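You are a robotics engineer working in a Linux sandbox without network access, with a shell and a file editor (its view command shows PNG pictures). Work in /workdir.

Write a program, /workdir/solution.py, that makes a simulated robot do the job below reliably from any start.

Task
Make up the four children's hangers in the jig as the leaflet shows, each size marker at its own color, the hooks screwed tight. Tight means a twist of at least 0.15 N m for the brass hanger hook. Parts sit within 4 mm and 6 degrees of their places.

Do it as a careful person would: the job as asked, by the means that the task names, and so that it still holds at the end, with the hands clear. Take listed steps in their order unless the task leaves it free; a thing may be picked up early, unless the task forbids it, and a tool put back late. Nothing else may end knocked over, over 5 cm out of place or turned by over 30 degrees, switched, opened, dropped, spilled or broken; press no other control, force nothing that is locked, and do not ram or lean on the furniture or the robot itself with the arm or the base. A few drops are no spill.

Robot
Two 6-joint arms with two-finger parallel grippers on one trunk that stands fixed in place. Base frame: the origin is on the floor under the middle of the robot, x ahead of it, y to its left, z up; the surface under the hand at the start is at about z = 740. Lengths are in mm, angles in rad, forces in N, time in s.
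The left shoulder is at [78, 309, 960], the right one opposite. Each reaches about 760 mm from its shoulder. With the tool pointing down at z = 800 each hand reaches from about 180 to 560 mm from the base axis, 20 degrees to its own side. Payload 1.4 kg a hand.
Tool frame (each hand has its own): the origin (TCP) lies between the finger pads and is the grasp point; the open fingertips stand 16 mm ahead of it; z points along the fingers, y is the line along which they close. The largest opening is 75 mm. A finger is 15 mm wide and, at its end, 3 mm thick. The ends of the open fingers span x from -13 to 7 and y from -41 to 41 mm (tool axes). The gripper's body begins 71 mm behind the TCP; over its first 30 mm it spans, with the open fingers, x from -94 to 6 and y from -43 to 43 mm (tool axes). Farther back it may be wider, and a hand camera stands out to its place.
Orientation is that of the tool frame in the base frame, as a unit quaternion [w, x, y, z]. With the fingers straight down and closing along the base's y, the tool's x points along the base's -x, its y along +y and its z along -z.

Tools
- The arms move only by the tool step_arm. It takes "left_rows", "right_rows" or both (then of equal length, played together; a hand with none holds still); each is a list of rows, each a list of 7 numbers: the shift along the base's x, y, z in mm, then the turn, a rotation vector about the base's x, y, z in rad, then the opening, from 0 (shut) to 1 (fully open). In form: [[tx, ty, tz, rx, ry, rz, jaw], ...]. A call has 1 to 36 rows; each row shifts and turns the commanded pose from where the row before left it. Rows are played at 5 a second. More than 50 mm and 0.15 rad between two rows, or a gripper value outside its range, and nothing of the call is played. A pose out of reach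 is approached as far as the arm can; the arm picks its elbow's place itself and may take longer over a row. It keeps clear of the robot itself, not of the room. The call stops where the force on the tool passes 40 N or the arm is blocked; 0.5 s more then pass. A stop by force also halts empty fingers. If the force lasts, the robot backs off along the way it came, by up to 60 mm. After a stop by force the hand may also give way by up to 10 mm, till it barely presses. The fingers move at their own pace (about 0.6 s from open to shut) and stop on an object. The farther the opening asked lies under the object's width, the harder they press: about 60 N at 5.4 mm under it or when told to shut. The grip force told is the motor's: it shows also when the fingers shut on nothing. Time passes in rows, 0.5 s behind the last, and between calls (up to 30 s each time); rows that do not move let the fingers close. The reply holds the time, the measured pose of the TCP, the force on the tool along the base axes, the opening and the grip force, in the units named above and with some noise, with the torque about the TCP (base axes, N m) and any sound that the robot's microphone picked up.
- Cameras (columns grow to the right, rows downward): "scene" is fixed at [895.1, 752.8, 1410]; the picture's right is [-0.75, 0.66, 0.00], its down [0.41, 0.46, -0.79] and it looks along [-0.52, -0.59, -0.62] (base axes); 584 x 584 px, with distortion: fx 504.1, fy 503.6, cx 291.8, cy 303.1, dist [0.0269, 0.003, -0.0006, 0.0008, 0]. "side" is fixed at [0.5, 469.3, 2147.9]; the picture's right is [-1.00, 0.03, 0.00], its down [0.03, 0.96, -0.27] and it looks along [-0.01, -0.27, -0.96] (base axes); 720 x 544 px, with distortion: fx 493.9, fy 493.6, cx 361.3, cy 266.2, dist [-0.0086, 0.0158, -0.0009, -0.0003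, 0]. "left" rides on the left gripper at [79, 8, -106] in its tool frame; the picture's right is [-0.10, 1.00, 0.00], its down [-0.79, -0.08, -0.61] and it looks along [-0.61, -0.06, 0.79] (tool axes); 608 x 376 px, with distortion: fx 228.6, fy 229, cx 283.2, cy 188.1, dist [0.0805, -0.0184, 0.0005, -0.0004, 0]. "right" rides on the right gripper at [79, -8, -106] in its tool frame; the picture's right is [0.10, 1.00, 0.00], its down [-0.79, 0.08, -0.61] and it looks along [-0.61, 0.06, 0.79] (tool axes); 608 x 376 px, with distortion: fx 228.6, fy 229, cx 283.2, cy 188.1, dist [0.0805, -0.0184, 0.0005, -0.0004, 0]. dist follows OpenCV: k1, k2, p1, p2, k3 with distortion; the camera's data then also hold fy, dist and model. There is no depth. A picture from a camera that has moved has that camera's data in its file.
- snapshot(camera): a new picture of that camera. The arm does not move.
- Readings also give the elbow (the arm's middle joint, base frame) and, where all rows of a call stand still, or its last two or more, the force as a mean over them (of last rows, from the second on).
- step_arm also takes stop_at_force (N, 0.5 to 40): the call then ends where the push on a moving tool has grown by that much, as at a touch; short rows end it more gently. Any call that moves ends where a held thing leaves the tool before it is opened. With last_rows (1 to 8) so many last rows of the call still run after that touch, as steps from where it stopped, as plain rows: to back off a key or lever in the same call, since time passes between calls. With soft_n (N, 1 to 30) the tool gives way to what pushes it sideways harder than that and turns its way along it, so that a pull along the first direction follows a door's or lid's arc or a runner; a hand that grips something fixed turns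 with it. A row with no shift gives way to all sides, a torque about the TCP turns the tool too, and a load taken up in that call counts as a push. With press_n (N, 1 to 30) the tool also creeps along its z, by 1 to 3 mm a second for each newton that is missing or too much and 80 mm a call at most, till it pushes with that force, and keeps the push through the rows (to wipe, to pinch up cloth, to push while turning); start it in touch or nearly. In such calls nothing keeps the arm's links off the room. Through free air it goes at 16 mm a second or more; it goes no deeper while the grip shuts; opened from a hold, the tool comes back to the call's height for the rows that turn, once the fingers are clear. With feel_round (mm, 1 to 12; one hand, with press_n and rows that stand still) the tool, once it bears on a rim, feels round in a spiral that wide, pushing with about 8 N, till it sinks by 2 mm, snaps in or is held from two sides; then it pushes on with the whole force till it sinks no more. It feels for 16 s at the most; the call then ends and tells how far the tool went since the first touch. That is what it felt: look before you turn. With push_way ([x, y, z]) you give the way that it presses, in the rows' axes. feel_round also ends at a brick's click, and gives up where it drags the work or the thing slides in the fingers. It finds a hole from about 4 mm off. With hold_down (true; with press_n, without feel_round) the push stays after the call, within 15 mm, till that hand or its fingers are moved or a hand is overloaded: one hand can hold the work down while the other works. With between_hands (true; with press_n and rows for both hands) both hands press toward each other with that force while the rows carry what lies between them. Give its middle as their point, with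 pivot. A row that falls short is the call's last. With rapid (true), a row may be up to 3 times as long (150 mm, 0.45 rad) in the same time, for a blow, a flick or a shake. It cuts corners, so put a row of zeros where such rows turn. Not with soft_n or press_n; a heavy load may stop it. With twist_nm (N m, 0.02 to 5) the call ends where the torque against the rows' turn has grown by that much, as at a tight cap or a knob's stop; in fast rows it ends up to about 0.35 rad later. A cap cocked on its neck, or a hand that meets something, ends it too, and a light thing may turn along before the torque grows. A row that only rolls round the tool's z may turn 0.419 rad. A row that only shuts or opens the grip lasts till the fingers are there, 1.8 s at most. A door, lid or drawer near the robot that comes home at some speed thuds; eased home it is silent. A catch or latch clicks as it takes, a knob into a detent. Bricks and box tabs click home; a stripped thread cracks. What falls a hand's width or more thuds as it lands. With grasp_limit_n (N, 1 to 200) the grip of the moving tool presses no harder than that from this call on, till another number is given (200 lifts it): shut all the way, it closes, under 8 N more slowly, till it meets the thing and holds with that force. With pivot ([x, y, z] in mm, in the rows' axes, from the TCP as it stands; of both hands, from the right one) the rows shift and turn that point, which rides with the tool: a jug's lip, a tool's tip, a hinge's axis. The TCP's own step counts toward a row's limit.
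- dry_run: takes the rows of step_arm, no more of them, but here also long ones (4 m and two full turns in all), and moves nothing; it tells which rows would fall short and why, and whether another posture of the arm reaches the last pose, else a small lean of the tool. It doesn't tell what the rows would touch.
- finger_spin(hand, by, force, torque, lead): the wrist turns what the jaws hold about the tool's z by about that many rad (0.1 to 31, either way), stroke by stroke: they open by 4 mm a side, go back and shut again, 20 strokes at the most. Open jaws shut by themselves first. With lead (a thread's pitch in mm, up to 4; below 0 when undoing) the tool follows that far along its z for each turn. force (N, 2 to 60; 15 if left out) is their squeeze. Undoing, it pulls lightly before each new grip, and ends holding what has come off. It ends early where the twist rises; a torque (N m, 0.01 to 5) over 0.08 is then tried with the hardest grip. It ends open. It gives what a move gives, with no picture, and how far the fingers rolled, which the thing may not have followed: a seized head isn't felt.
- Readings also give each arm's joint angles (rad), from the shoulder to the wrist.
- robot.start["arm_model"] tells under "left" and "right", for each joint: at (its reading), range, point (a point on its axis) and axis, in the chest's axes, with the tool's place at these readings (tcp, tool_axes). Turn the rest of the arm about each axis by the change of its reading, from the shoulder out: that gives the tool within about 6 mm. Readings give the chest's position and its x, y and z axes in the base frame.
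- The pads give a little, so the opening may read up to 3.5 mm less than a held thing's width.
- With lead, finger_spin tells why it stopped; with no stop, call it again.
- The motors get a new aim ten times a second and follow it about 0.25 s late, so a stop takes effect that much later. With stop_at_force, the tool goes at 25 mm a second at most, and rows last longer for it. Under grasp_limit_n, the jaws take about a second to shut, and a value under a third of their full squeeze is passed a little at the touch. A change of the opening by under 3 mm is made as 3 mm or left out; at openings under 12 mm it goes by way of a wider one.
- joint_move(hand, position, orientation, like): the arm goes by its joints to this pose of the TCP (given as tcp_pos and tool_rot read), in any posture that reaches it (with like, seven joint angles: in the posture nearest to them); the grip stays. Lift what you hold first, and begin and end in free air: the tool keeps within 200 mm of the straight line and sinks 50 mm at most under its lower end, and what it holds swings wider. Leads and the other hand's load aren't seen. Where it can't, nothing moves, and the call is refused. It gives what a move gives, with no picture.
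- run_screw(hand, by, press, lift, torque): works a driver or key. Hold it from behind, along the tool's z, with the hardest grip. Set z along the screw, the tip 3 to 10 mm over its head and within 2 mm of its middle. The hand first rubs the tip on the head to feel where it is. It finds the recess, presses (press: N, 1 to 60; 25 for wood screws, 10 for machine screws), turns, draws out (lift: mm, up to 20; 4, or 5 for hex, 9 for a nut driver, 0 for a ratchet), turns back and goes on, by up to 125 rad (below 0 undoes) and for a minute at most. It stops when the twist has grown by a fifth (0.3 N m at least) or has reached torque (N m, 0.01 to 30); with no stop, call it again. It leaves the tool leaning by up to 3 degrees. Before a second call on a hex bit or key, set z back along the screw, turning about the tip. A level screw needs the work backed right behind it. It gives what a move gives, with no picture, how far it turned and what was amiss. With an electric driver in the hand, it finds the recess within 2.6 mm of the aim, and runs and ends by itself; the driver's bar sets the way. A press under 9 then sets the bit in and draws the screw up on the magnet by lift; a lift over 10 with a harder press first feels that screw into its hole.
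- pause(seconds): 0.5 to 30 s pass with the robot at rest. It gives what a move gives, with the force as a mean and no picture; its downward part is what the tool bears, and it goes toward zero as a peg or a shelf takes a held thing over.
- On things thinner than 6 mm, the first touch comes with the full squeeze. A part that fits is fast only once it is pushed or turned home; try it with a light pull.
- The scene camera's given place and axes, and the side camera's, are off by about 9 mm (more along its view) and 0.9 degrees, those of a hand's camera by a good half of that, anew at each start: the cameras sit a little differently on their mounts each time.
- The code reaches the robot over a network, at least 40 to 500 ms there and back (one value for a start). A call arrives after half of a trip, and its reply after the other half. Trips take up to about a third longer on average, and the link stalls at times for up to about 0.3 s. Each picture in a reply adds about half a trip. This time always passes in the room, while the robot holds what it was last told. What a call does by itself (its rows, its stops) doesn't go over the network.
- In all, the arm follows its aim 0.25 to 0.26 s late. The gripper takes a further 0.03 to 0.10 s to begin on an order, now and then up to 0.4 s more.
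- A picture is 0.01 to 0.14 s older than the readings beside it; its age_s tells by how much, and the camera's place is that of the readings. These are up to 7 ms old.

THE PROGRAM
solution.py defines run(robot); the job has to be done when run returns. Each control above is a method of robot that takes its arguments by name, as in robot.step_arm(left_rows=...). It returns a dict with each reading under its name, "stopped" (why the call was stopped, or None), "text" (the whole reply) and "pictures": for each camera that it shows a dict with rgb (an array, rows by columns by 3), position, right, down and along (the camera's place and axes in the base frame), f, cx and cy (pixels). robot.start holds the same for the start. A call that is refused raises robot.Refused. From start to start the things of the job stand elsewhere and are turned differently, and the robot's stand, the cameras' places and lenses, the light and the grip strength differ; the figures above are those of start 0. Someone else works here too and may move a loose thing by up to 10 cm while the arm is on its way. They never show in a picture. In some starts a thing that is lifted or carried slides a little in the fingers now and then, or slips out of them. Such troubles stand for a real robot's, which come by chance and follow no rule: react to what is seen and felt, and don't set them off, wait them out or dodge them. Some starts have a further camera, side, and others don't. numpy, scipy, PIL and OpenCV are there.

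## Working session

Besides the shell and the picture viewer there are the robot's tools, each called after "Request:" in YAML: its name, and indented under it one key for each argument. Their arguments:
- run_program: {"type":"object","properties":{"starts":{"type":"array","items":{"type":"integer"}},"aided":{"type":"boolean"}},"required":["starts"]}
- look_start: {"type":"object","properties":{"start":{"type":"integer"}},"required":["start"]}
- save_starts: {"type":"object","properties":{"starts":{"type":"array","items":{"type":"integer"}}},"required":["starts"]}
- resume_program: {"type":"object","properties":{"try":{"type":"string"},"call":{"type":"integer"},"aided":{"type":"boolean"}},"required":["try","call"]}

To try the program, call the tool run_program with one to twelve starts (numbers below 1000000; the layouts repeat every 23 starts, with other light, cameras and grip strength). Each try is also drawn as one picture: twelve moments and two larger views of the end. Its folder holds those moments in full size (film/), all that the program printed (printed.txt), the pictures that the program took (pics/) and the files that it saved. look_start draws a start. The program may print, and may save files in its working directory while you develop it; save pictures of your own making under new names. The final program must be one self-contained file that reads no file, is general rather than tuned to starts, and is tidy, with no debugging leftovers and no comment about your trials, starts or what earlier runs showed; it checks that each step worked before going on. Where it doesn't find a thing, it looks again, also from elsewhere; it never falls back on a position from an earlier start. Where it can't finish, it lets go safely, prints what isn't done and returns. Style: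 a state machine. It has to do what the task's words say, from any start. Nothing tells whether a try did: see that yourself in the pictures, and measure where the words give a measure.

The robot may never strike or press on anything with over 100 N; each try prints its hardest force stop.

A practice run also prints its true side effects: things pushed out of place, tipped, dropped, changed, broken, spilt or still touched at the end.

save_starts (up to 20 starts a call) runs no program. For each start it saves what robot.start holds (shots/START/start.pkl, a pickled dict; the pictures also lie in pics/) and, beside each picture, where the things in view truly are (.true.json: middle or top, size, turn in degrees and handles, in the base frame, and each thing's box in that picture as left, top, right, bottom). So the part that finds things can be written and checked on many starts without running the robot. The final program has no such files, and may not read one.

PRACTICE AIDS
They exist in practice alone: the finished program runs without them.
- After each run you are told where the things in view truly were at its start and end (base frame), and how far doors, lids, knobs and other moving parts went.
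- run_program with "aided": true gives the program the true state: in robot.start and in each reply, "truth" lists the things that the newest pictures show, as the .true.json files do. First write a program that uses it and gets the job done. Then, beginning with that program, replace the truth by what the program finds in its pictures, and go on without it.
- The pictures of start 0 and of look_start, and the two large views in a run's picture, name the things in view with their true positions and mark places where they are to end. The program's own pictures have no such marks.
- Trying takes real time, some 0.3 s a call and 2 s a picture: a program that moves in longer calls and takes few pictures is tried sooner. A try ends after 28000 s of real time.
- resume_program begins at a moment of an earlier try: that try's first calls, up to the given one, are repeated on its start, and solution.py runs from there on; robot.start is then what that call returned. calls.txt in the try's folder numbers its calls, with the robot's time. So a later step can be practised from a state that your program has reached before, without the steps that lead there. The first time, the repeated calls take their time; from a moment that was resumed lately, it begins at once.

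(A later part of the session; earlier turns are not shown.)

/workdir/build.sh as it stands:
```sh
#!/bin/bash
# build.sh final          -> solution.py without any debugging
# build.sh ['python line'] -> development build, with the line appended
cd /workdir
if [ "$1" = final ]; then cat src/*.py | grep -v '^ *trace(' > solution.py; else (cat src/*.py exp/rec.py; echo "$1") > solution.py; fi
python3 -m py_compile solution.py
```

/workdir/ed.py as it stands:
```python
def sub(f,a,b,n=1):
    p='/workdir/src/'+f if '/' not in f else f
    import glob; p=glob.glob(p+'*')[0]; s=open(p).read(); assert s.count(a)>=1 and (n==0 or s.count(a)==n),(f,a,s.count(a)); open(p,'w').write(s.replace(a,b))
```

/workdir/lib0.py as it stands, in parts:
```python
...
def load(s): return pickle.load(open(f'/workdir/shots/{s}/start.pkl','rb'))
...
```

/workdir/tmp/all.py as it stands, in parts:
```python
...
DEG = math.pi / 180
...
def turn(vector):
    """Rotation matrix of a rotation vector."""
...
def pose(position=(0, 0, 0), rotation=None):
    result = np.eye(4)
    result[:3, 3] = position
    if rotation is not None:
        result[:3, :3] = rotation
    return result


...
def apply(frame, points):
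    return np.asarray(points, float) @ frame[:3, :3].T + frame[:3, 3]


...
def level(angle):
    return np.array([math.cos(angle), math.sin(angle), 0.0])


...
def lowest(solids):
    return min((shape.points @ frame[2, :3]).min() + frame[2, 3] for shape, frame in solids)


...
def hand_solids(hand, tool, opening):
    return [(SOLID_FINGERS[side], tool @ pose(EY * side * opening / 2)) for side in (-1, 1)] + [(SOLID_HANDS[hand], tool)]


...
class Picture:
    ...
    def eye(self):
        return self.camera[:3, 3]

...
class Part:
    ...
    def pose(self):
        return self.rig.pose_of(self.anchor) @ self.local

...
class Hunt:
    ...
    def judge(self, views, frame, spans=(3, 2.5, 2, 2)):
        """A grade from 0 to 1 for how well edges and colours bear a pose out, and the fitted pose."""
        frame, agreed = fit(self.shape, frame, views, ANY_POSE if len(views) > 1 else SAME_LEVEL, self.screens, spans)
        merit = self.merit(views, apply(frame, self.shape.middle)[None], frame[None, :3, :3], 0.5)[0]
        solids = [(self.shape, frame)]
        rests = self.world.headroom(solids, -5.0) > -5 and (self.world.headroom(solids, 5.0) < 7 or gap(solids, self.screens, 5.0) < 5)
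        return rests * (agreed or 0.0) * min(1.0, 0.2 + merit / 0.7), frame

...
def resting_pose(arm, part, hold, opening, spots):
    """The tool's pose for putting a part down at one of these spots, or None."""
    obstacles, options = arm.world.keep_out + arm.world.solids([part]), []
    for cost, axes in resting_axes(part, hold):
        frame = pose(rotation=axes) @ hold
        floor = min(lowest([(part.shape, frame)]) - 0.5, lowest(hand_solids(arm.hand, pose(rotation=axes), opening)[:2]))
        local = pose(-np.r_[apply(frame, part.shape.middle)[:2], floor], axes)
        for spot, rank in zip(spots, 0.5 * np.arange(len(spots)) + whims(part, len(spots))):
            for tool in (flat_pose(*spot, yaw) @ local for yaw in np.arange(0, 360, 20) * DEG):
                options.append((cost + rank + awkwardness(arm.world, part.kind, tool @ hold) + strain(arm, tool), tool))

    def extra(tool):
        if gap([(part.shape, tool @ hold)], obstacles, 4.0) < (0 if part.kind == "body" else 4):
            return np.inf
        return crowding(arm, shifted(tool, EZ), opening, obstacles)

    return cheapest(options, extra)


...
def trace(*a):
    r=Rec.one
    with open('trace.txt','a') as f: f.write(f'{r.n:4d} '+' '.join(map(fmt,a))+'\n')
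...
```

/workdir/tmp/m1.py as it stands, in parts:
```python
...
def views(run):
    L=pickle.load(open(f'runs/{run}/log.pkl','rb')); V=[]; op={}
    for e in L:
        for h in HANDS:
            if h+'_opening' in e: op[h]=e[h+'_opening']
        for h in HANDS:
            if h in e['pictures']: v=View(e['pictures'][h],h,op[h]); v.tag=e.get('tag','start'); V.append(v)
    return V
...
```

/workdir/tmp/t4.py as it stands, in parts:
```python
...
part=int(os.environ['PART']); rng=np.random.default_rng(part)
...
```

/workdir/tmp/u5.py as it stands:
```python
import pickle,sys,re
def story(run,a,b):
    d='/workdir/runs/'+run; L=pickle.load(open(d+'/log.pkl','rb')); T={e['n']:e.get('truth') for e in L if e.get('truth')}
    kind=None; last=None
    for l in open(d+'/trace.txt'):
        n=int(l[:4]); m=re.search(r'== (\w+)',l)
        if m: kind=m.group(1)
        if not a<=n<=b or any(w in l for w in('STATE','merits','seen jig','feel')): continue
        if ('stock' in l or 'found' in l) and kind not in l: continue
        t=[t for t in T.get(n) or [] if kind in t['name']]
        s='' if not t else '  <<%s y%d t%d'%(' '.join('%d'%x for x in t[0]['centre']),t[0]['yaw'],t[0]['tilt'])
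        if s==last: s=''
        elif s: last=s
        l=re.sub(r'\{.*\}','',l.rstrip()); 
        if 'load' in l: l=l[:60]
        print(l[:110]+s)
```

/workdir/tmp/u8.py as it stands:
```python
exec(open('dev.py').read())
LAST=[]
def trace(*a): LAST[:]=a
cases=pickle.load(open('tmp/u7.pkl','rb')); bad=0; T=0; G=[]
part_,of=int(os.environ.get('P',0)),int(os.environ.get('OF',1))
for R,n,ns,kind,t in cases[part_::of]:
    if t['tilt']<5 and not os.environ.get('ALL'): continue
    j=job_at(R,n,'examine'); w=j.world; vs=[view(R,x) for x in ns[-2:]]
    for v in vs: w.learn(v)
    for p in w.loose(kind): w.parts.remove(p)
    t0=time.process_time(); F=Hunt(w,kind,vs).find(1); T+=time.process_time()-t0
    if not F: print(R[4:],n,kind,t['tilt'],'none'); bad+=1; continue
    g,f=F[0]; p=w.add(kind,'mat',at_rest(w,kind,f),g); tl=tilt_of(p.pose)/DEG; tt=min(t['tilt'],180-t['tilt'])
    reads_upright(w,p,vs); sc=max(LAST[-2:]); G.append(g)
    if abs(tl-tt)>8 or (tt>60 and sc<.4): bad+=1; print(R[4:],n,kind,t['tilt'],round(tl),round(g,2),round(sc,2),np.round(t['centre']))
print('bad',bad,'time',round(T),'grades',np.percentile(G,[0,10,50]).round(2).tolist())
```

```bash
cd /workdir && PYTHONPATH=. python3 - <<'E'
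from ed import sub
sub('h_p','''            tilts = (22, 90) if self.kind == "ring" else (30, 60, 90)
            axes = [np.eye(3)] + [turn(level(k * math.pi / 3) * t * DEG) for t in tilts for k in range(3 if t == 90 else 6)]
            rough = [self.judge(views[:3], pose(centre, rotation), (3, 2)) for rotation in axes]
            results += [self.judge(views, start) for _, start in [rough[0]] + sorted(rough[1:], key=lambda r: -r[0])[:2]]
''','''            leaning = itertools.product((22,) if self.kind == "ring" else (30, 60), range(0, 360, 45))
            attitudes = [(0, 0), *leaning, *((90, yaw) for yaw in range(0, 180, 15))]
            rough = [self.judge(views[:3], pose(centre, turn(level(yaw * DEG) * tilt * DEG)), (3, 2)) for tilt, yaw in attitudes]
            results += [self.judge(views, start) for _, start in [rough[0]] + sorted(rough[1:], key=lambda r: -r[0])[:3]]
''')
E
python3 -c "exec(open('tmp/u8.py').read())"
```

```text
bad 0 time 15 grades [0.7, 0.74, 0.84]
```

```bash
cd /workdir && ALL=1 python3 -c "exec(open('tmp/u8.py').read())"; python3 -c "
exec(open('tmp/u5.py').read()); story('040_start166',490,1500)" | grep -v "reads\|again\|close\|hop\|on stud\|hanger" | cut -c1-130 | awk 'NR<=200' | grep -v "^ *[0-9]* == [a-z]* [0-9]* [0-9]*$"
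```

```text
start183 731 green 0 10 0.69 0.3 [313.   0. 748.]
bad 1 time 34 grades [0.52, 0.74, 0.88]
 491   load ring 33.40 ((0.62 [ 0.2 -0.1 -0.1 0.1 0.1 0. ])   <<414 79 823 y27 t0
 505 == pink 0 1  <<387 -222 756 y158 t0
 509   stock pink 0.87 [ 377.7 -225.9 756.1] [-0.1 -0. -1.3] 1
 510 pick right pink [ 377.6 -225.9 756.1] 180 16.40 [ 0.7 0.2 -0.7] 32.80
 519   grasp pink [ 0.9 -0.1 -0.1] 19.90 [-0.3 -0.6 0.3]
 521   load pink 19.90 ((0.69 [-0.3 -0.1 0.1 0. 0.8 -0. ]) (  <<387 -222 795 y158 t0
 521 set down pink [337.8 -29.9 763. ] [-0.4 -0. -0.9] 110
 523   load pink 19.80 ((0.72 [-0. -0.1 0.1 0. 0. -0. ]) (0.  <<343 -29 792 y116 t69
 531 == pink 0 2  <<345 -29 750 y90 t90
 535   stock pink 0.31 [333. -29.5 753.6] [ 1. -1. -1.2] 89
 541   found pink 0.46 [336.7 -32.6 749.4] 54
 548 seen mat () [-0. -0. 0. 0. 0. -0.]
 554   stock pink 0.51 [336.7 -32.6 749.4] [-0.3 -0.9 0.7] 33
 618   stock pink 0.43 [336.5 -33.6 750.2] [ 0.5 0.8 -0.7] 34
 626 pick right pink [337.1 -32.8 749.5] 146 10.00 [ 0.7 -0.1 -0.7] 32.80
 642   stock pink 0.40 [337.1 -32.8 749.5] [-0.6 0. 1.3] 34
 648   found pink 0.47 [337.1 -32.3 748.5] 53
 654 seen mat () [-0. -0. 0. 0. 0. 0.]
 660   stock pink 0.48 [337.1 -32.3 748.5] [-0.6 -0.6 1.1] 30
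 724   stock pink 0.48 [336.5 -33.1 749.6] [ 0.4 0.5 -0.4] 64
 732 pick right pink [336.9 -32.5 749.2] 116 4.40 [-0. 0.6 -0.8] 32.80
 748   stock pink 0.49 [336.9 -32.5 749.2] [-0.6 -0.1 0.4] 114
 756 pick right pink [336.3 -32.6 749.6] 114 4.40 [-0. 0.6 -0.8] 32.80
 774   stock pink 0.43 [336.3 -32.6 749.6] [-0. 0. 0.1] 114
 782 pick right pink [336.3 -32.6 749.7] 114 4.40 [-0. 0.6 -0.8] 32.80
 797   stock pink 0.46 [336.3 -32.6 749.7] [-0.3 -0.1 0.3] 66
 806 pick left pink [336.1 -32.7 750. ] 66 0.00 [-0.1 -0.2 -1. ] 32.80
 826   stock pink 0.45 [336.1 -32.7 750. ] [-0.4 -0.6 2. ] 35
 834 pick right pink [335.7 -33.2 752. ] 35 1.00 [-0.4 0.1 -0.9] 36.80
 846   grasp pink [-0.4 0.7 -1.2] 18.80 [2.9 1.7 0.6]  <<343 -30 750 y74 t87
 848   load pink 18.80 ((0.06 [-0.1 -0. 0. -0. 0. 0. ]) (0.0  <<346 -26 788 y74 t87
 848 SETBACK the pink does not sit in the fingers as it shou
 849 set down pink [290.8 -71.8 757.4] [ 0.1 0.1 -1. ] 0  <<348 -25 812 y74 t87
 851   load pink 18.80 ((0.01 [-0.1 -0. -0. 0. -0. -0. ]) (0  <<301 -65 786 y-172 t53
 868 == pink 0 12  <<310 -59 750 y131 t90
 876   stock pink 0.18 [292.7 -71.5 754.5] [ 0. -0.1 -0.2] 30
 876   found pink 0.90 [302. -62.1 748.3] 90
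 880   stock pink 0.94 [302. -62.1 748.3] [ 0.1 0.2 -0.1] 90
 880 pick right pink [302.1 -61.9 748.1] 90 7.20 [-0.1 0.1 -1. ] 32.80
 890   grasp pink [-1.9 0. -1.1] 18.90 [1.4 1.4 0.1]  <<312 -60 750 y131 t90
 892   load pink 18.90 ((1.00 [ 1.7 0. 0.1 0. 0.2 -0. ]) (1.  <<312 -63 788 y131 t90
 892 set down pink [334.1 -29.3 760.8] [-0. -0.1 -1. ] 90
 894   load pink 18.90 ((1.00 [-0. -0. 0. -0. 0.2 -0. ]) (1.  <<342 -24 791 y-109 t90
 899 == pink 0 14  <<339 -25 750 y-103 t90
 903   stock pink 0.42 [333.4 -29.9 751. ] [-0.6 -0.5 1.2] 97
 911 pick right pink [332.8 -30.4 752.3] 83 1.60 [-0.4 0. -0.9] 32.80
 920   grasp pink [ 1. -1.7 1.6] 18.80 [0.9 1. 0.7]  <<340 -24 751 y-102 t88
 922   load pink 18.80 ((0.52 [ 0.1 0. -0. 0. -0.5 -0. ]) (0  <<342 -23 789 y-102 t88
 922 set down pink [324.9 -36.8 763.1] [ 0.5 0.4 -0.7] 26
 924   load pink 18.80 ((0.91 [ 0.1 0. -0. 0. 0.4 -0. ]) (0.  <<342 -25 794 y-115 t154
 931 == yellow 1 1  <<423 -75 756 y-175 t0
 936   stock yellow 0.97 [414.8 -79.2 756.1] [-0.3 -0. -0.9] 1
 937 pick right yellow [414.5 -79.2 756.1] 180 16.40 [ 0.6 0.3 -0.7] 32.80
 947   grasp yellow [ 0.2 0.5 -0.2] 18.80 [ 0. -0.6 0.7]  <<423 -74 756 y-173 t0
 949   load yellow 18.80 ((0.72 [ 0.9 -0. 0.2 0. 0.5 -0. ])   <<421 -75 795 y-173 t0
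 949 set down yellow [288.9 -92.9 770.6] [ 0.4 -0.6 -0.7] 90
 951   load yellow 18.80 ((0.69 [ 0. -0. 0.1 -0. 0.4 0. ]) (  <<300 -99 805 y-148 t89
 957 == yellow 1 2  <<307 -88 750 y27 t90
 961   stock yellow 0.00 [293.7 -99.6 763.2] [ 0.6 0.4 -0. ] 4
 961   found yellow 0.45 [297.6 -91.5 749.2] 42
 965   stock yellow 0.51 [297.6 -91.5 749.2] [-0. -0.1 0.1] 42
 974 pick right yellow [297.5 -91.6 749.3] 138 10.00 [-0.3 0.5 -0.8] 32.80
 990   stock yellow 0.50 [297.5 -91.6 749.3] [-0.2 -0.3 0.6] 138
 999 pick right yellow [297.3 -91.9 749.9] 138 10.00 [-0.4 0.4 -0.8] 32.80
1015   stock yellow 0.48 [297.3 -91.9 749.9] [0. 0.3 0. ] 139
1024 pick right yellow [297.3 -91.5 749.9] 139 10.00 [-0.3 0.5 -0.8] 32.80
1040   stock yellow 0.52 [297.3 -91.5 749.9] [ 0.1 -0.3 -0.2] 138
1049 pick right yellow [297.4 -91.9 749.7] 138 10.00 [-0.3 0.4 -0.8] 32.80
1066   stock yellow 0.48 [297.5 -91.9 749.7] [-0.1 0.1 -0.1] 139
1075 pick right yellow [297.4 -91.8 749.5] 41 1.40 [ 0.5 -0.4 -0.8] 29.80
1087   grasp yellow [ 0.7 -0.7 -0.1] 18.60 [-0.9 -1.4 1. ]  <<307 -88 751 y44 t89
1089   load yellow 18.60 ((0.15 [-0.8 0.1 -0. -0.1 -0. 0. ])  <<304 -91 788 y44 t90
1089 set down yellow [ 372.9 -100.1 764.5] [ 0. 0. -1.] 0
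1092   load yellow 18.60 ((0.35 [ 0.3 0. 0. -0. -0. 0. ]) (0  <<383 -95 795 y75 t50
1101 == yellow 1 8  <<392 -88 756 y64 t0
1105   stock yellow 0.17 [374.1 -99.3 761.3] [ 1.8 1. -1.6] 59
1105   found yellow 0.92 [383.7 -92.3 756.1] 0
1112   stock yellow 0.89 [383.7 -92.4 756.1] [-0.1 0.1 -0.9] 1
1112 pick left yellow [383.6 -92.2 756.1] 0 0.00 [ 0. 0. -1.] 36.80
1124   grasp yellow [-0.6 0.5 0.5] 18.90 [ 0.3 -0.2 0.6]  <<393 -88 756 y72 t0
1126   load yellow 18.90 ((0.99 [ 0.3 0.1 0.1 -0.1 0.1 0. ])  <<394 -88 794 y72 t0
1128   load yellow 18.90 ((0.71 [ 0. -0.1 0. 0.1 0.1 -0. ])   <<390 140 891 y2 t1
1144 == green 2 1  <<446 -268 756 y72 t0
1148   stock green 0.89 [ 436.1 -273. 756.1] [-0.4 -0. -0.5] 1
1149 pick right green [ 435.7 -273. 756.1] 180 16.40 [ 0.6 -0.3 -0.7] 32.80
1162   stock green 0.00 [ 435.7 -273. 756.1] [-0.4 -0.6 0.5] 2
1162   found green 0.86 [ 385.4 -310.9 756.1] 0
1166   stock green 0.81 [ 385.4 -310.9 756.1] [ 0. -0.2 -0.9] 1
1167 pick right green [ 385.5 -311.1 756.1] 180 16.40 [ 0.7 -0. -0.7] 32.80
1176   grasp green [-0.5 0.7 -0. ] 18.80 [ 0.6 -0.2 0.2]  <<396 -307 756 y71 t0
1178   load green 18.80 ((0.53 [ 0.4 -0. 0.1 0. 1.1 -0. ]) (  <<395 -307 794 y71 t0
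1178 set down green [ 299.2 -103.6 769.5] [ 0.4 -0.6 -0.7] 90
1180   load green 18.80 ((0.63 [-0.1 -0. 0.1 -0. 0.1 0. ]) (  <<311 -108 800 y-150 t89
1188 == green 2 4  <<302 -87 748 y-126 t180
1192   stock green 0.00 [ 303. -110.3 761.8] [-1.5 -0.2 -0.1] 3
1192   found green 0.97 [293.6 -90.2 748.1] 0
1197   stock green 0.93 [293.6 -90.2 748.1] [-0.2 0.1 -1.6] 1
1197 NOW INVERTED green
1198 pick right green [293.4 -90.2 748.1] 180 16.40 [ 0.3 0.6 -0.7] 32.80
1208   grasp green [ 0.1 0. -0.5] 19.90 [ 0.6 -0.1 0.5]
1210   load green 19.90 ((0.60 [ 0.2 -0.1 0.2 -0. 0.7 0. ])   <<299 -88 786 y-126 t180
1210 set down green [ 299.2 -103.6 770.2] [ 0.4 -0.6 -0.7] 90
1212   load green 19.90 ((0.68 [-0. -0.1 0.1 -0. 0.3 0. ]) (  <<311 -107 801 y-145 t91
1222 == green 2 1  <<314 -107 750 y7 t90
1226   stock green 0.12 [ 303.7 -109.1 761.9] [ 0.7 2. -3.2] 41
1226   found green 0.91 [ 305.5 -111. 749.2] 89
1230   stock green 0.98 [ 305.5 -111. 749.2] [-0. 0. -0.1] 89
1230 pick right green [ 305.5 -110.9 749.1] 91 0.00 [ 0. 0.6 -0.8] 32.80
1241   grasp green [0.3 0.5 0.3] 18.90 [0. 0.2 0.2]  <<315 -107 750 y8 t90
1243   load green 18.90 ((0.91 [-0.2 -0.1 0. -0.1 0.5 -0.1])  <<312 -108 789 y8 t90
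1243 set down green [ 299.2 -103.5 767.1] [ 0.3 -0.6 -0.7] 10
1245   load green 18.90 ((0.99 [ 0. 0. 0. -0. 0.3 -0. ]) (1.  <<313 -105 800 y94 t10
1252 == green 2 3  <<308 -105 748 y89 t0
1256   stock green 0.29 [ 302.7 -109.9 758.4] [-1.3 -0. -0.1] 27
1256   found green 0.94 [ 298.8 -108.9 748.1] 0
1261   stock green 0.91 [ 298.8 -108.9 748.1] [ 0.1 -0.3 -1.9] 0
1261 pick left green [ 298.9 -109.2 748.1] 0 0.00 [ 0. 0. -1.] 36.80
1270   grasp green [ 0.1 -0.3 -0.4] 19.30 [-1.6 3. 0. ]  <<309 -107 750 y89 t0
1272   load green 19.30 ((0.76 [-2.2 -0. -0.3 0.1 0.3 -0. ])  <<307 -105 789 y89 t0
1273   stopped left fell short  <<300 -93 853 y89 t0
1273 SETBACK the left hand was stopped on its way (thread_disc hold_over travel)
1274   stopped left fell short
1274 set down green [401.4 -8.9 757.5] [ 0. 0. -1.] 0
1276   load green 19.30 ((0.83 [-0. -0. -0. 0. -0. -0.]) (0.  <<414 -6 793 y109 t1
1293 == green 2 5  <<410 -7 748 y110 t0
1297   stock green 0.94 [402.6 -9.8 748.1] [-0.3 -0.8 -1.2] 1
1297 pick left green [402.3 -10.6 748.1] 0 0.00 [ 0. 0. -1.] 36.80
1309   grasp green [ 1.4 -0.2 1.1] 19.50 [-1.5 1.5 0.1]  <<410 -8 749 y109 t0
1311   load green 19.50 ((0.83 [-1.4 0. -0.1 -0. -0.1 0. ])   <<409 -7 787 y109 t0
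1313   load green 19.50 ((0.61 [ 0.1 -0. -0. 0.1 0.1 -0. ])   <<364 202 890 y144 t0
1326 == blue 3 1  <<423 -169 756 y17 t0
1330   stock blue 0.93 [ 413.1 -173. 756.1] [ 0.5 -0.4 -0.8] 1
1331 pick right blue [ 413.6 -173.5 756.1] 180 16.40 [ 0.7 0.2 -0.7] 32.80
1339   grasp blue [-0.4 0.3 -0.2] 19.90 [ 0.4 -0.1 0.6]  <<423 -168 756 y17 t0
1341   load blue 19.90 ((0.71 [ 0.6 -0.1 0.2 0.1 0.9 -0.1])   <<422 -169 795 y17 t0
1341 set down blue [ 368.8 -104.8 778. ] [-0.5 0.5 -0.7] 90
1343   load blue 19.90 ((0.67 [ 0. -0.1 0.1 -0. 0.2 0. ]) (0  <<370 -95 810 y24 t89
1352 == blue 3 2  <<371 -99 758 y50 t90
1356   stock blue 0.00 [ 363.5 -100.2 770.3] [ 0.8 0.5 -3.8] 5
1356   found blue 0.70 [ 362.1 -103.1 756.9] 89
1360   stock blue 0.81 [ 362.1 -103.1 756.9] [-0.2 -0.3 -0.1] 89
1360 pick right blue [ 361.9 -103.4 756.8] 91 0.00 [ 0.5 -0.4 -0.8] 32.80
1371   grasp blue [-0.2 -0.4 0.1] 18.60 [-1. -1.5 0.1]  <<371 -100 758 y52 t90
1373   load blue 18.60 ((0.88 [-0. 0. -0. 0. 0. 0.]) (0.89 [  <<369 -101 795 y52 t90
1373 set down blue [ 374.5 -108.5 793. ] [-0.1 0.8 -0.6] 0
1375   load blue 18.60 ((0.90 [ 0.1 -0. 0. -0. 0.4 -0. ]) (0  <<382 -95 827 y79 t179
1382 == blue 3 4  <<379 -91 756 y78 t180
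1389   stock blue 0.00 [374. -99.2 786.2] [ 0.6 -0.4 -0.9] 1
1389   found blue 0.84 [370.4 -95.1 756.1] 0
1393   stock blue 0.90 [370.4 -95.1 756.1] [-0.1 -0. -1.2] 1
1395 NOW INVERTED blue
1396 pick right blue [370.3 -95.2 756.1] 180 16.40 [ 0.6 0.3 -0.7] 32.80
1407   grasp blue [ 0.9 0.2 -1.1] 20.10 [ 0.3 0.2 -0.1]  <<380 -91 756 y78 t180
1409   load blue 20.10 ((0.66 [ 0.4 -0. 0.1 -0.1 0.4 0.1]) (  <<378 -93 793 y78 t180
1409 set down blue [ 368.9 -105. 778.8] [-0.5 0.5 -0.7] 90
1411   load blue 20.10 ((0.72 [ 0.1 -0. 0.1 -0. 0.4 0. ]) (0  <<372 -96 810 y50 t90
1419 == blue 3 1  <<373 -97 758 y51 t90
1423   stock blue 0.00 [ 363.3 -100.2 771.9] [ 1.5 1. -2.2] 4
1423   found blue 0.78 [ 364. -100.9 756.8] 90
1427   stock blue 0.78 [ 364. -100.9 756.8] [ 0.1 -0.1 -0.1] 89
1427 pick right blue [ 364.1 -101. 756.7] 91 0.00 [ 0.5 -0.4 -0.8] 32.80
1435   grasp blue [ 0.1 0.3 -0.4] 18.80 [0. 0.1 2.1]  <<373 -96 758 y52 t90
1437   load blue 18.80 ((0.87 [1.3 0.1 0. 0. 0.1 0.1]) (0.84  <<373 -96 795 y53 t90
1437 set down blue [ 374.5 -109. 792.9] [-0.1 0.8 -0.6] 0
1439   load blue 18.60 ((0.79 [ 0.1 -0. -0. 0. 0.4 0. ]) (0.  <<383 -97 827 y32 t0
1447 == blue 3 3  <<386 -92 756 y36 t0
1452   stock blue 0.00 [ 373.1 -100. 787.9] [-0.3 1.2 0.6] 4
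1452   found blue 0.90 [376.9 -96.7 756.1] 0
1456   stock blue 0.90 [376.9 -96.7 756.1] [ 0.1 0.1 -1.2] 0
1456 pick left blue [377. -96.6 756.1] 0 0.00 [ 0. 0. -1.] 36.80
1466   grasp blue [-0. 0.2 -1.4] 19.60 [ 0.9 -0.5 0.3]  <<386 -93 756 y35 t0
1468   load blue 19.60 ((0.86 [ 1.1 0.1 0.3 -0. -0.2 -0. ])   <<387 -94 793 y35 t0
1470   load blue 19.60 ((0.77 [ 0. -0. 0.1 -0. -0.3 -0. ]) (  <<344 263 891 y-19 t1
1483 == hook 1 1  <<574 -48 745 y14 t95
1483 END 3058 cpu 259
```

```bash
cd /workdir && PYTHONPATH=. python3 - <<'E'
from ed import sub
sub('i_','''        floor = min(lowest([(part.shape, frame)]) - 0.5, lowest(hand_solids(arm.hand, pose(rotation=axes), opening)[:2]))
        local = pose(-np.r_[apply(frame, part.shape.middle)[:2], floor], axes)
''','''        foot, fingers = lowest([(part.shape, frame)]) - 0.5, lowest(hand_solids(arm.hand, pose(rotation=axes), opening)[:2])
        local = pose(-np.r_[apply(frame, part.shape.middle)[:2], min(foot, fingers)], axes)
        cost += 0.7 * max(0.0, foot - fingers - 2)
''')
sub('i_','''    """The tool's pose for putting a part down at one of these spots, or None."""''','''    """The tool's pose for putting a part down at one of these spots, best so that it touches before the fingers do; or None."""''')
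E
cat tmp/t4.py | head -50; ./build.sh "$(cat tmp/flip.txt)"
```

```text
from dev import *
import dev
dev.trace=lambda *a:None
part=int(os.environ['PART']); rng=np.random.default_rng(part)
Arm.make_way=lambda *a:None
for run in (('031_start46','031_start54','031_start64') if part else ('030_start31','030_start41','031_start57')):
  f=[f for f in sorted(glob.glob(rundir(run)+'/st/*_fetch.pkl')) if pickle.load(open(f,'rb'))['job']['kind'] in COLOURS][0]
  for k in range(9):
    j=job_at(run,int(os.path.basename(f)[:4]),'fetch'); w=j.world
    ms=sorted([p for p in w.loose() if p.kind in COLOURS],key=lambda p:-tilt_of(p.pose)); p=ms[0]
    if k==1: p.put(p.pose@TURNED_OVER)
    while k>1:
        xy=rng.uniform((w.edge+40,-300),(620,100)); inv=k>6
        p.put(flat_pose(*xy,w.ground(np.r_[xy,0])+(8.1 if inv else 10.4),rng.uniform(0,7))@pose(rotation=turn(EX*math.pi/(1 if inv else 2))))
        if gap([(p.shape,shifted(p.pose,EZ*6))],w.solids([p]),6.)>5: break
    out=[]; t=time.time(); at=p.at.round(); t0=round(tilt_of(p.pose)/DEG)
    def pick(arm,part,grip): arm.held,arm.hold,arm.opening=part,grip.hold,21.; out.append('%s%d'%(arm.hand[0],grip.cost*5+54))
    def set_down(arm,firm):
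        tool=resting_pose(arm,p,arm.hold,35,free_spots(w,p,True)); fr=tool@arm.hold; arm.held=None; tl=tilt_of(fr)/DEG; out.append('>%d'%tl)
        p.put(pose(fr[:3,3]) if tl<45 else fr); p.put(shifted(p.pose,EZ*(w.ground(p.at)-lowest([p.solid]))))
    dev.pick,dev.set_down=pick,set_down
    for _ in range(5):
        if upright(p): break
        if not carry(p,j.nearer_arm(p.at)): out.append('NOWAY'); break
    print(run[9:],at[:2],t0,*out,'%ds'%(time.time()-t),end=' | ',flush=True)
  print()
```

Request:
run_program:
  starts: [165,166,170,175]
  aided: true

```text
start 165: the program ran to its end; ended at 2346 s after 1323 calls; force stops 0; side effects: none; picture: runs/041_start165/film.png
truly, at the start (base frame, mm): hanger jig middle [549.0, 104.0, 771.0], turned 4.0 degrees; hanger body middle [520.0, 523.0, 795.0], turned -1.0 degrees; cedar ring middle [468.0, -24.0, 752.0], turned 57.0 degrees; pink size marker middle [423.0, -179.0, 756.0], turned 23.0 degrees; hanger body middle [520.0, 483.0, 795.0], turned -1.0 degrees; cedar ring middle [559.0, -166.0, 752.0], turned 13.0 degrees; yellow size marker middle [517.0, -53.0, 756.0], turned -92.0 degrees; hanger body middle [519.0, 443.0, 795.0], turned -1.0 degrees; cedar ring middle [401.0, -127.0, 750.0], turned -59.0 degrees; green size marker middle [499.0, -280.0, 756.0], turned 150.0 degrees; hanger body middle [518.0, 403.0, 795.0], turned -1.0 degrees; cedar ring middle [442.0, -249.0, 752.0], turned 88.0 degrees; blue size marker middle [457.0, -131.0, 756.0], turned -44.0 degrees; brass hanger hook middle [638.0, -46.0, 748.0], turned -139.0 degrees; brass hanger hook middle [617.0, -155.0, 751.0], turned 38.0 degrees; brass hanger hook middle [588.0, -220.0, 753.0], turned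 -99.0 degrees
truly, at the end (base frame, mm): hanger jig middle [449.0, 173.0, 771.0], turned 71.0 degrees; hanger body middle [481.0, 268.0, 803.0], turned -19.0 degrees; cedar ring middle [482.0, 268.0, 822.0], turned -172.0 degrees; pink size marker middle [418.0, 78.0, 835.0], turned -147.0 degrees; hanger body middle [460.0, 204.0, 803.0], turned -19.0 degrees; cedar ring middle [440.0, 141.0, 823.0], turned -66.0 degrees; yellow size marker middle [438.0, 142.0, 835.0], turned -70.0 degrees; hanger body middle [439.0, 142.0, 803.0], turned -19.0 degrees; cedar ring middle [418.0, 79.0, 823.0], turned -61.0 degrees; green size marker middle [459.0, 204.0, 835.0], turned -165.0 degrees; hanger body middle [418.0, 79.0, 803.0], turned -19.0 degrees; cedar ring middle [460.0, 203.0, 822.0], turned 115.0 degrees; blue size marker middle [481.0, 267.0, 835.0], turned 179.0 degrees; brass hanger hook middle [638.0, -46.0, 748.0], turned -139.0 degrees; brass hanger hook middle [617.0, -155.0, 751.0], turned 38.0 degrees; brass hanger hook middle [588.0, -220.0, 753.0], turned -99.0 degrees
Setback: the blue is not where it was.
Not done: the hook at the blue patch.
Not done: the hook at the pink patch.
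Not done: the hook at the green patch.
Not done: the hook at the yellow patch.
Not done: the jig is not back where it stood.

start 166: the program ran to its end; ended at 2431 s after 1315 calls; force stops 0; side effects: none; picture: runs/041_start166/film.png
truly, at the start (base frame, mm): hanger jig middle [417.0, 151.0, 771.0], turned 149.0 degrees; hanger body middle [488.0, 479.0, 795.0], turned -6.0 degrees; cedar ring middle [329.0, -61.0, 749.0], turned 16.0 degrees; pink size marker middle [387.0, -222.0, 756.0], turned 158.0 degrees; hanger body middle [484.0, 439.0, 795.0], turned -6.0 degrees; cedar ring middle [340.0, -135.0, 752.0], turned -133.0 degrees; yellow size marker middle [423.0, -75.0, 756.0], turned -174.0 degrees; hanger body middle [480.0, 399.0, 795.0], turned -6.0 degrees; cedar ring middle [331.0, -213.0, 749.0], turned -91.0 degrees; green size marker middle [446.0, -268.0, 756.0], turned 72.0 degrees; hanger body middle [476.0, 360.0, 795.0], turned -6.0 degrees; cedar ring middle [357.0, -332.0, 752.0], turned -11.0 degrees; blue size marker middle [423.0, -169.0, 756.0], turned 17.0 degrees; brass hanger hook middle [574.0, -48.0, 745.0], turned 14.0 degrees; brass hanger hook middle [555.0, -158.0, 750.0], turned -117.0 degrees; brass hanger hook middle [518.0, -228.0, 788.0], turned 0.0 degrees
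truly, at the end (base frame, mm): hanger jig middle [379.0, 170.0, 771.0], turned 112.0 degrees; hanger body middle [343.0, 262.0, 803.0], turned 22.0 degrees; cedar ring middle [417.0, 79.0, 823.0], turned 35.0 degrees; pink size marker middle [416.0, 77.0, 835.0], turned -122.0 degrees; hanger body middle [366.0, 200.0, 803.0], turned 23.0 degrees; cedar ring middle [391.0, 140.0, 822.0], turned -73.0 degrees; yellow size marker middle [391.0, 140.0, 835.0], turned 3.0 degrees; hanger body middle [392.0, 139.0, 803.0], turned 22.0 degrees; cedar ring middle [365.0, 199.0, 823.0], turned -57.0 degrees; green size marker middle [365.0, 199.0, 835.0], turned -104.0 degrees; hanger body middle [417.0, 78.0, 803.0], turned 22.0 degrees; cedar ring middle [345.0, 262.0, 823.0], turned 117.0 degrees; blue size marker middle [345.0, 263.0, 835.0], turned 39.0 degrees; brass hanger hook middle [574.0, -48.0, 745.0], turned 14.0 degrees; brass hanger hook middle [555.0, -158.0, 750.0], turned -117.0 degrees; brass hanger hook middle [518.0, -228.0, 788.0], turned 0.0 degrees
Not done: the hook at the pink patch.
Not done: the hook at the yellow patch.
Not done: the hook at the green patch.
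Not done: the hook at the blue patch.
Not done: the jig is not back where it stood.

start 170: the program ran to its end; ended at 3249 s after 1522 calls; force stops 0; side effects: none; picture: runs/041_start170/film.png
truly, at the start (base frame, mm): hanger jig middle [437.0, 138.0, 771.0], turned 13.0 degrees; hanger body middle [417.0, 503.0, 795.0], turned 24.0 degrees; cedar ring middle [390.0, -11.0, 752.0], turned 98.0 degrees; pink size marker middle [448.0, -178.0, 756.0], turned -90.0 degrees; hanger body middle [433.0, 467.0, 795.0], turned 24.0 degrees; cedar ring middle [380.0, -112.0, 752.0], turned 90.0 degrees; yellow size marker middle [448.0, -46.0, 756.0], turned -90.0 degrees; hanger body middle [449.0, 431.0, 795.0], turned 24.0 degrees; cedar ring middle [377.0, -216.0, 752.0], turned -156.0 degrees; green size marker middle [472.0, -249.0, 756.0], turned 163.0 degrees; hanger body middle [466.0, 394.0, 795.0], turned 24.0 degrees; cedar ring middle [402.0, -279.0, 752.0], turned -65.0 degrees; blue size marker middle [450.0, -129.0, 756.0], turned -28.0 degrees; brass hanger hook middle [680.0, -114.0, 745.0], turned -117.0 degrees; brass hanger hook middle [579.0, -158.0, 748.0], turned 138.0 degrees; brass hanger hook middle [518.0, -178.0, 788.0], turned 0.0 degrees
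truly, at the end (base frame, mm): hanger jig middle [393.0, 160.0, 771.0], turned 58.0 degrees; hanger body middle [445.0, 244.0, 803.0], turned -33.0 degrees; cedar ring middle [445.0, 244.0, 823.0], turned 172.0 degrees; pink size marker middle [339.0, 77.0, 835.0], turned -47.0 degrees; hanger body middle [410.0, 188.0, 803.0], turned -32.0 degrees; cedar ring middle [410.0, 189.0, 823.0], turned -137.0 degrees; yellow size marker middle [375.0, 133.0, 835.0], turned -142.0 degrees; hanger body middle [375.0, 132.0, 803.0], turned -32.0 degrees; cedar ring middle [339.0, 76.0, 823.0], turned -98.0 degrees; green size marker middle [410.0, 188.0, 835.0], turned 136.0 degrees; hanger body middle [340.0, 76.0, 803.0], turned -32.0 degrees; cedar ring middle [374.0, 132.0, 823.0], turned -72.0 degrees; blue size marker middle [327.0, -19.0, 750.0], turned -167.0 degrees; brass hanger hook middle [680.0, -114.0, 745.0], turned -117.0 degrees; brass hanger hook middle [580.0, -158.0, 748.0], turned 139.0 degrees; brass hanger hook middle [521.0, -178.0, 788.0], turned -5.0 degrees
Setback: the fingers missed the blue.
Setback: the blue is not where it was.
Setback: the blue is not where it was.
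Setback: the blue is not where it was.
Setback: there is no way to take the blue.
Setback: there is no way to take the blue.
Setback: there is no way to take the blue.
Setback: there is no way to take the blue.
Setback: there is no way to take the blue.
Setback: the right arm has run into something.
Not done: the size marker at the blue patch.
Not done: the hook at the blue patch.
Not done: the hook at the green patch.
Not done: the hook at the pink patch.
Not done: the hook at the yellow patch.
Not done: the jig is not back where it stood.

start 175: the program ran to its end; ended at 2782 s after 1348 calls; force stops 0; side effects: none; picture: runs/041_start175/film.png
truly, at the start (base frame, mm): hanger jig middle [458.0, 270.0, 771.0], turned -90.0 degrees; hanger body middle [414.0, 620.0, 795.0], turned 14.0 degrees; cedar ring middle [375.0, 81.0, 752.0], turned 103.0 degrees; pink size marker middle [448.0, -78.0, 756.0], turned -90.0 degrees; hanger body middle [423.0, 581.0, 795.0], turned 14.0 degrees; cedar ring middle [397.0, -74.0, 752.0], turned -47.0 degrees; yellow size marker middle [448.0, 54.0, 756.0], turned -90.0 degrees; hanger body middle [433.0, 542.0, 795.0], turned 14.0 degrees; cedar ring middle [329.0, -83.0, 749.0], turned 68.0 degrees; green size marker middle [498.0, -194.0, 748.0], turned 122.0 degrees; hanger body middle [443.0, 504.0, 795.0], turned 14.0 degrees; cedar ring middle [376.0, -15.0, 752.0], turned -107.0 degrees; blue size marker middle [427.0, 8.0, 756.0], turned 75.0 degrees; brass hanger hook middle [572.0, 117.0, 745.0], turned 82.0 degrees; brass hanger hook middle [537.0, -33.0, 753.0], turned -140.0 degrees; brass hanger hook middle [518.0, -78.0, 788.0], turned 0.0 degrees
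truly, at the end (base frame, mm): hanger jig middle [458.0, 270.0, 771.0], turned -90.0 degrees; hanger body middle [458.0, 369.0, 803.0], turned 0.0 degrees; cedar ring middle [458.0, 170.0, 822.0], turned 118.0 degrees; pink size marker middle [459.0, 368.0, 835.0], turned 152.0 degrees; hanger body middle [458.0, 303.0, 803.0], turned 0.0 degrees; cedar ring middle [458.0, 302.0, 822.0], turned 73.0 degrees; yellow size marker middle [457.0, 302.0, 835.0], turned -139.0 degrees; hanger body middle [458.0, 237.0, 803.0], turned 0.0 degrees; cedar ring middle [457.0, 236.0, 822.0], turned 84.0 degrees; green size marker middle [459.0, 236.0, 835.0], turned 100.0 degrees; hanger body middle [458.0, 171.0, 803.0], turned 0.0 degrees; cedar ring middle [459.0, 369.0, 823.0], turned -49.0 degrees; blue size marker middle [458.0, 170.0, 835.0], turned 107.0 degrees; brass hanger hook middle [572.0, 117.0, 745.0], turned 82.0 degrees; brass hanger hook middle [537.0, -33.0, 753.0], turned -140.0 degrees; brass hanger hook middle [518.0, -78.0, 788.0], turned 0.0 degrees
Setback: the fingers missed the pink.
Setback: there is no way to take the green.
Not done: the hook at the blue patch.
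Not done: the hook at the pink patch.
Not done: the hook at the green patch.
Not done: the hook at the yellow patch.
```

```bash
cd /workdir && python3 - <<'E'
import pickle,glob
for d in sorted(glob.glob('/workdir/runs/041*')):
    L=pickle.load(open(d+'/log.pkl','rb'))
    first,last={},{}
    for e in L:
        for t in e.get('truth') or []:
            if 'marker' in t['name']: first.setdefault(t['name'][0],t.get('tilt')); last[t['name'][0]]=t.get('tilt')
    print(d[14:],[f'{k}:{first[k]}>{last[k]}' for k in first], open(d+'/trace.txt').read().count('NOW INV'))
E
grep -n SETBACK runs/041_start170/trace.txt | cut -c1-150;  python3 -c "
exec(open('tmp/u5.py').read()); story('041_start170',470,830)" | grep -v "close\|hop\|on stud\|hanger\|ring" | cut -c1-130 | awk 'NR<=110' | grep -v "^ *[0-9]* == [a-z]* [0-9]* [0-9]*$"
```

```text
041_start165 ['p:0>0', 'y:0>0', 'g:0>0', 'b:0>0'] 4
041_start166 ['p:0>0', 'y:0>0', 'g:0>1', 'b:0>1'] 4
041_start170 ['p:0>0', 'y:0>0', 'g:0>0', 'b:0>90'] 4
041_start175 ['p:0>0', 'y:0>0', 'g:0>0', 'b:0>0'] 4
371: 662 SETBACK the fingers missed the blue (carry pick grasp)
386: 687 SETBACK the blue is not where it was (carry pick look_again)
401: 711 SETBACK the blue is not where it was (carry pick look_again)
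416: 735 SETBACK the blue is not where it was (carry pick look_again)
463: 802 SETBACK there is no way to take the blue ()
473: 815 SETBACK there is no way to take the blue ()
483: 828 SETBACK there is no way to take the blue ()
493: 841 SETBACK there is no way to take the blue ()
503: 854 SETBACK there is no way to take the blue ()
751:1250 SETBACK the right arm has run into something (carry set_down descend push follow send)
 531 == blue 3 1  <<450 -129 756 y-28 t0
 536   stock blue 0.78 [ 458.1 -129.2 756.1] [-0.1 0.1 -0.6] 0
 536   reads blue 2 0.70 0.55
 538   reads blue 3 0.85 0.60
 538 pick right blue [ 458.1 -129.2 756.1] 180 16.40 [ 0.3 0.6 -0.7] 32.80
 541   again blue 0.95 [-0.6 -1. -0.2] 
 547   grasp blue [-0.5 0.6 -0. ] 20.20 [-1.8 -0.1 0.3]  <<451 -129 756 y-28 t0
 549   load blue 20.20 ((0.49 [ 0.4 -0.1 0.1 -0. -0. 0. ]) (  <<449 -130 794 y-28 t1
 549 set down blue [333.7 -72. 761.4] [-0.6 0.2 -0.8] 100
 551   load blue 20.20 ((0.58 [ 0.3 -0. 0.1 0. 1. -0. ]) (0.  <<320 -71 791 y-110 t80
 556 == blue 3 2  <<320 -72 750 y-111 t90
 560   stock blue 0.42 [327.8 -70. 752.4] [ 0.4 -0.9 -1.2] 96
 560   found blue 0.70 [328. -72.9 749. ] 89
 564   stock blue 0.75 [328. -72.9 749. ] [ 0.1 -0.1 -0.1] 90
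 564   reads blue 2 0.87 0.60
 564 pick right blue [328.1 -72.9 748.9] 90 0.00 [ 0.6 -0.2 -0.8] 32.80
 567   again blue 0.90 [ 0.3 0.1 -0.1] 
 573   grasp blue [ 0.4 -0.2 -0.4] 18.90 [0.8 0.1 0.6]  <<320 -73 750 y-111 t90
 575   load blue 18.90 ((0.67 [-0.6 -0.1 -0.1 -0. 0. -0. ])   <<319 -74 789 y-111 t90
 575 set down blue [313.7 -36.5 760.3] [ 0.5 -0.4 -0.8] 18
 578   load blue 18.90 ((0.95 [ 0.1 0. 0.1 -0. 0.7 -0. ]) (0  <<312 -39 792 y30 t162
 582 == blue 3 4  <<308 -38 748 y32 t180
 586   stock blue 0.52 [318. -40. 752.1] [-1.3 0.9 -3.7] 10
 586   reads blue 2 0.50 0.59
 588   reads blue 3 0.54 0.69
 590   reads blue 4 0.57 0.68
 592   reads blue 5 0.54 0.72
 594   reads blue 6 0.54 0.71
 594 pick right blue [316.6 -39.1 748.4] 10 0.00 [ 0.2 -0.1 -1. ] 36.80
 597   again blue 0.76 [-2.5 1.1 0. ] 
 601   grasp blue [-0.3 -0.2 -0.3] 18.90 [0.1 0. 1.4]  <<308 -38 748 y34 t179
 603   load blue 18.90 ((0.38 [ 1.1 0. 0.1 -0. 0.1 -0. ]) (0  <<307 -39 787 y34 t179
 603 set down blue [328.2 -10. 759.4] [ 0. -0. -1.] 0
 605   load blue 18.90 ((0.65 [ 0.1 0. 0. -0. 0.2 -0. ]) (0.  <<321 -8 788 y64 t170
 610 == blue 3 5  <<322 -9 748 y63 t180
 615   stock blue 0.97 [327.9 -9.6 748.1] [ 1.7 0.2 -1.3] 0
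 615   reads blue 2 0.51 0.69
 617   reads blue 3 0.57 0.85
 617 NOW INVERTED blue
 618 pick right blue [329.6 -9.4 748.1] 180 16.40 [ 0.5 0.5 -0.7] 32.80
 620   again blue 0.95 [-0.9 -0.3 -0.2] 
 627   grasp blue [-0.1 0.1 0.8] 18.90 [0.2 0.5 0. ]  <<322 -9 748 y64 t180
 629   load blue 18.90 ((0.64 [ 0.2 0.1 0. -0. -0.6 0. ]) (0  <<322 -9 787 y64 t180
 629 set down blue [312.9 -35.6 761.8] [ 0.5 -0.4 -0.8] 100
 631   load blue 18.90 ((0.52 [-0.1 -0. 0.1 -0. 0.7 0. ]) (0  <<311 -40 791 y-156 t100
 636 == blue 3 1  <<307 -34 750 y-128 t90
 640   stock blue 0.33 [318. -40.5 752.3] [-1.8 1.2 1.9] 57
 640   found blue 0.47 [314.1 -39.6 755.7] 86
 644   stock blue 0.51 [314.1 -39.6 755.7] [-0.1 1. -0.2] 53
 644   reads blue 2 0.37 0.32
 646   reads blue 3 0.12 0.08
 648   reads blue 4 0.12 0.16
 650   reads blue 5 0.11 0.14
 652   reads blue 6 0.13 0.14
 652 pick right blue [314. -38.6 755.5] 53 0.00 [-0.2 0.2 -1. ] 32.80
 654   again blue 0.38 [-0.5 -0.7 -0. ] 
 662   grasp blue [-0.1 0.4 0.2] 16.00 [ 0. 0.3 -0.2]  <<309 -36 751 y-145 t98
 662 SETBACK the fingers missed the blue (carry pick grasp)
 671 == blue 3 3  <<310 -35 750 y-123 t90
 676   stock blue 0.47 [313.5 -39.3 755.5] [-0.5 1.5 -0.5] 61
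 676   reads blue 2 0.38 0.37
 678   reads blue 3 0.22 0.20
 680   reads blue 4 0.16 0.16
 682   reads blue 5 0.18 0.24
 684   reads blue 6 0.20 0.24
 684 pick right blue [312.9 -37.7 755. ] 61 1.60 [-0.3 0.2 -0.9] 32.80
 687   again blue 0.32 [-0.6 0.6 0. ] 
 687 SETBACK the blue is not where it was (carry pick look_again)
 700   stock blue 0.52 [312.9 -37.7 755. ] [-0.1 1.7 -1.3] 35
 700   reads blue 2 -0.01 -0.01
 702   reads blue 3 0.14 0.12
 704   reads blue 4 0.13 0.09
 706   reads blue 5 0.13 0.09
 708   reads blue 6 0.13 0.09
 708 pick right blue [312.8 -36. 753.7] 35 0.00 [-0.1 0.6 -0.8] 36.80
 711   again blue 0.26 [ 0.7 -0.1 -0. ] 
 711 SETBACK the blue is not where it was (carry pick look_again)
 724   stock blue 0.53 [312.8 -36. 753.7] [ 0.1 -0.2 0.1] 33
 724   reads blue 2 -0.00 -0.01
 726   reads blue 3 0.13 0.11
 728   reads blue 4 0.16 0.11
 731   reads blue 5 0.16 0.11
 733   reads blue 6 0.16 0.11
 733 pick right blue [312.8 -36.2 753.8] 33 0.00 [-0.1 0.5 -0.8] 36.80
 735   again blue 0.17 [ 0.1 -0.4 -0. ] 
 735 SETBACK the blue is not where it was (carry pick look_again)
 749   stock blue 0.52 [312.8 -36.2 753.8] [ 1.8 -0.6 -0.7] 56
 749   reads blue 2 0.26 0.16
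 751   reads blue 3 0.17 0.18
 753   reads blue 4 0.31 0.22
 756   reads blue 5 0.31 0.22
 758   reads blue 6 0.28 0.19
 758 pick right blue [314.6 -36.8 753.1] 56 0.00 [ 0. 0.1 -1. ] 32.80
 761   again blue 0.44 [ 2.4 -0.4 -0. ] 
 766   grasp blue [-0.2 0.2 -0.5] 18.90 [ 0. -0.5 -0.3]  <<312 -38 750 y-138 t90
 768   load blue 18.90 ((0 [ 0. 0. 0. -0. -0. 0.]) (0.05 [-2  <<309 -40 788 y-138 t90
 768 set down blue [323.2 -61.1 767. ] [ 0.3 -0.5 -0.8] 56
 770   load blue 18.90 ((1.00 [ 0. 0. -0. 0. -0.3 0. ]) (1.0  <<317 -68 796 y-105 t57
 776 == blue 3 7  <<326 -78 750 y-159 t90
 780   stock blue 0.19 [327.8 -70.5 753.4] [ 0.7 0.2 -2.2] 27
 780   found blue 0.67 [333.2 -78.8 749.7] 89
 784   stock blue 0.70 [333.2 -78.8 749.7] [ 0.2 -0.1 -0.2] 90
 784   reads blue 2 0.59 0.87
 784 sweep blue [333.4 -97.8 760. ] [ 0. 0. -1.] [ 0. 57. 0.]
```

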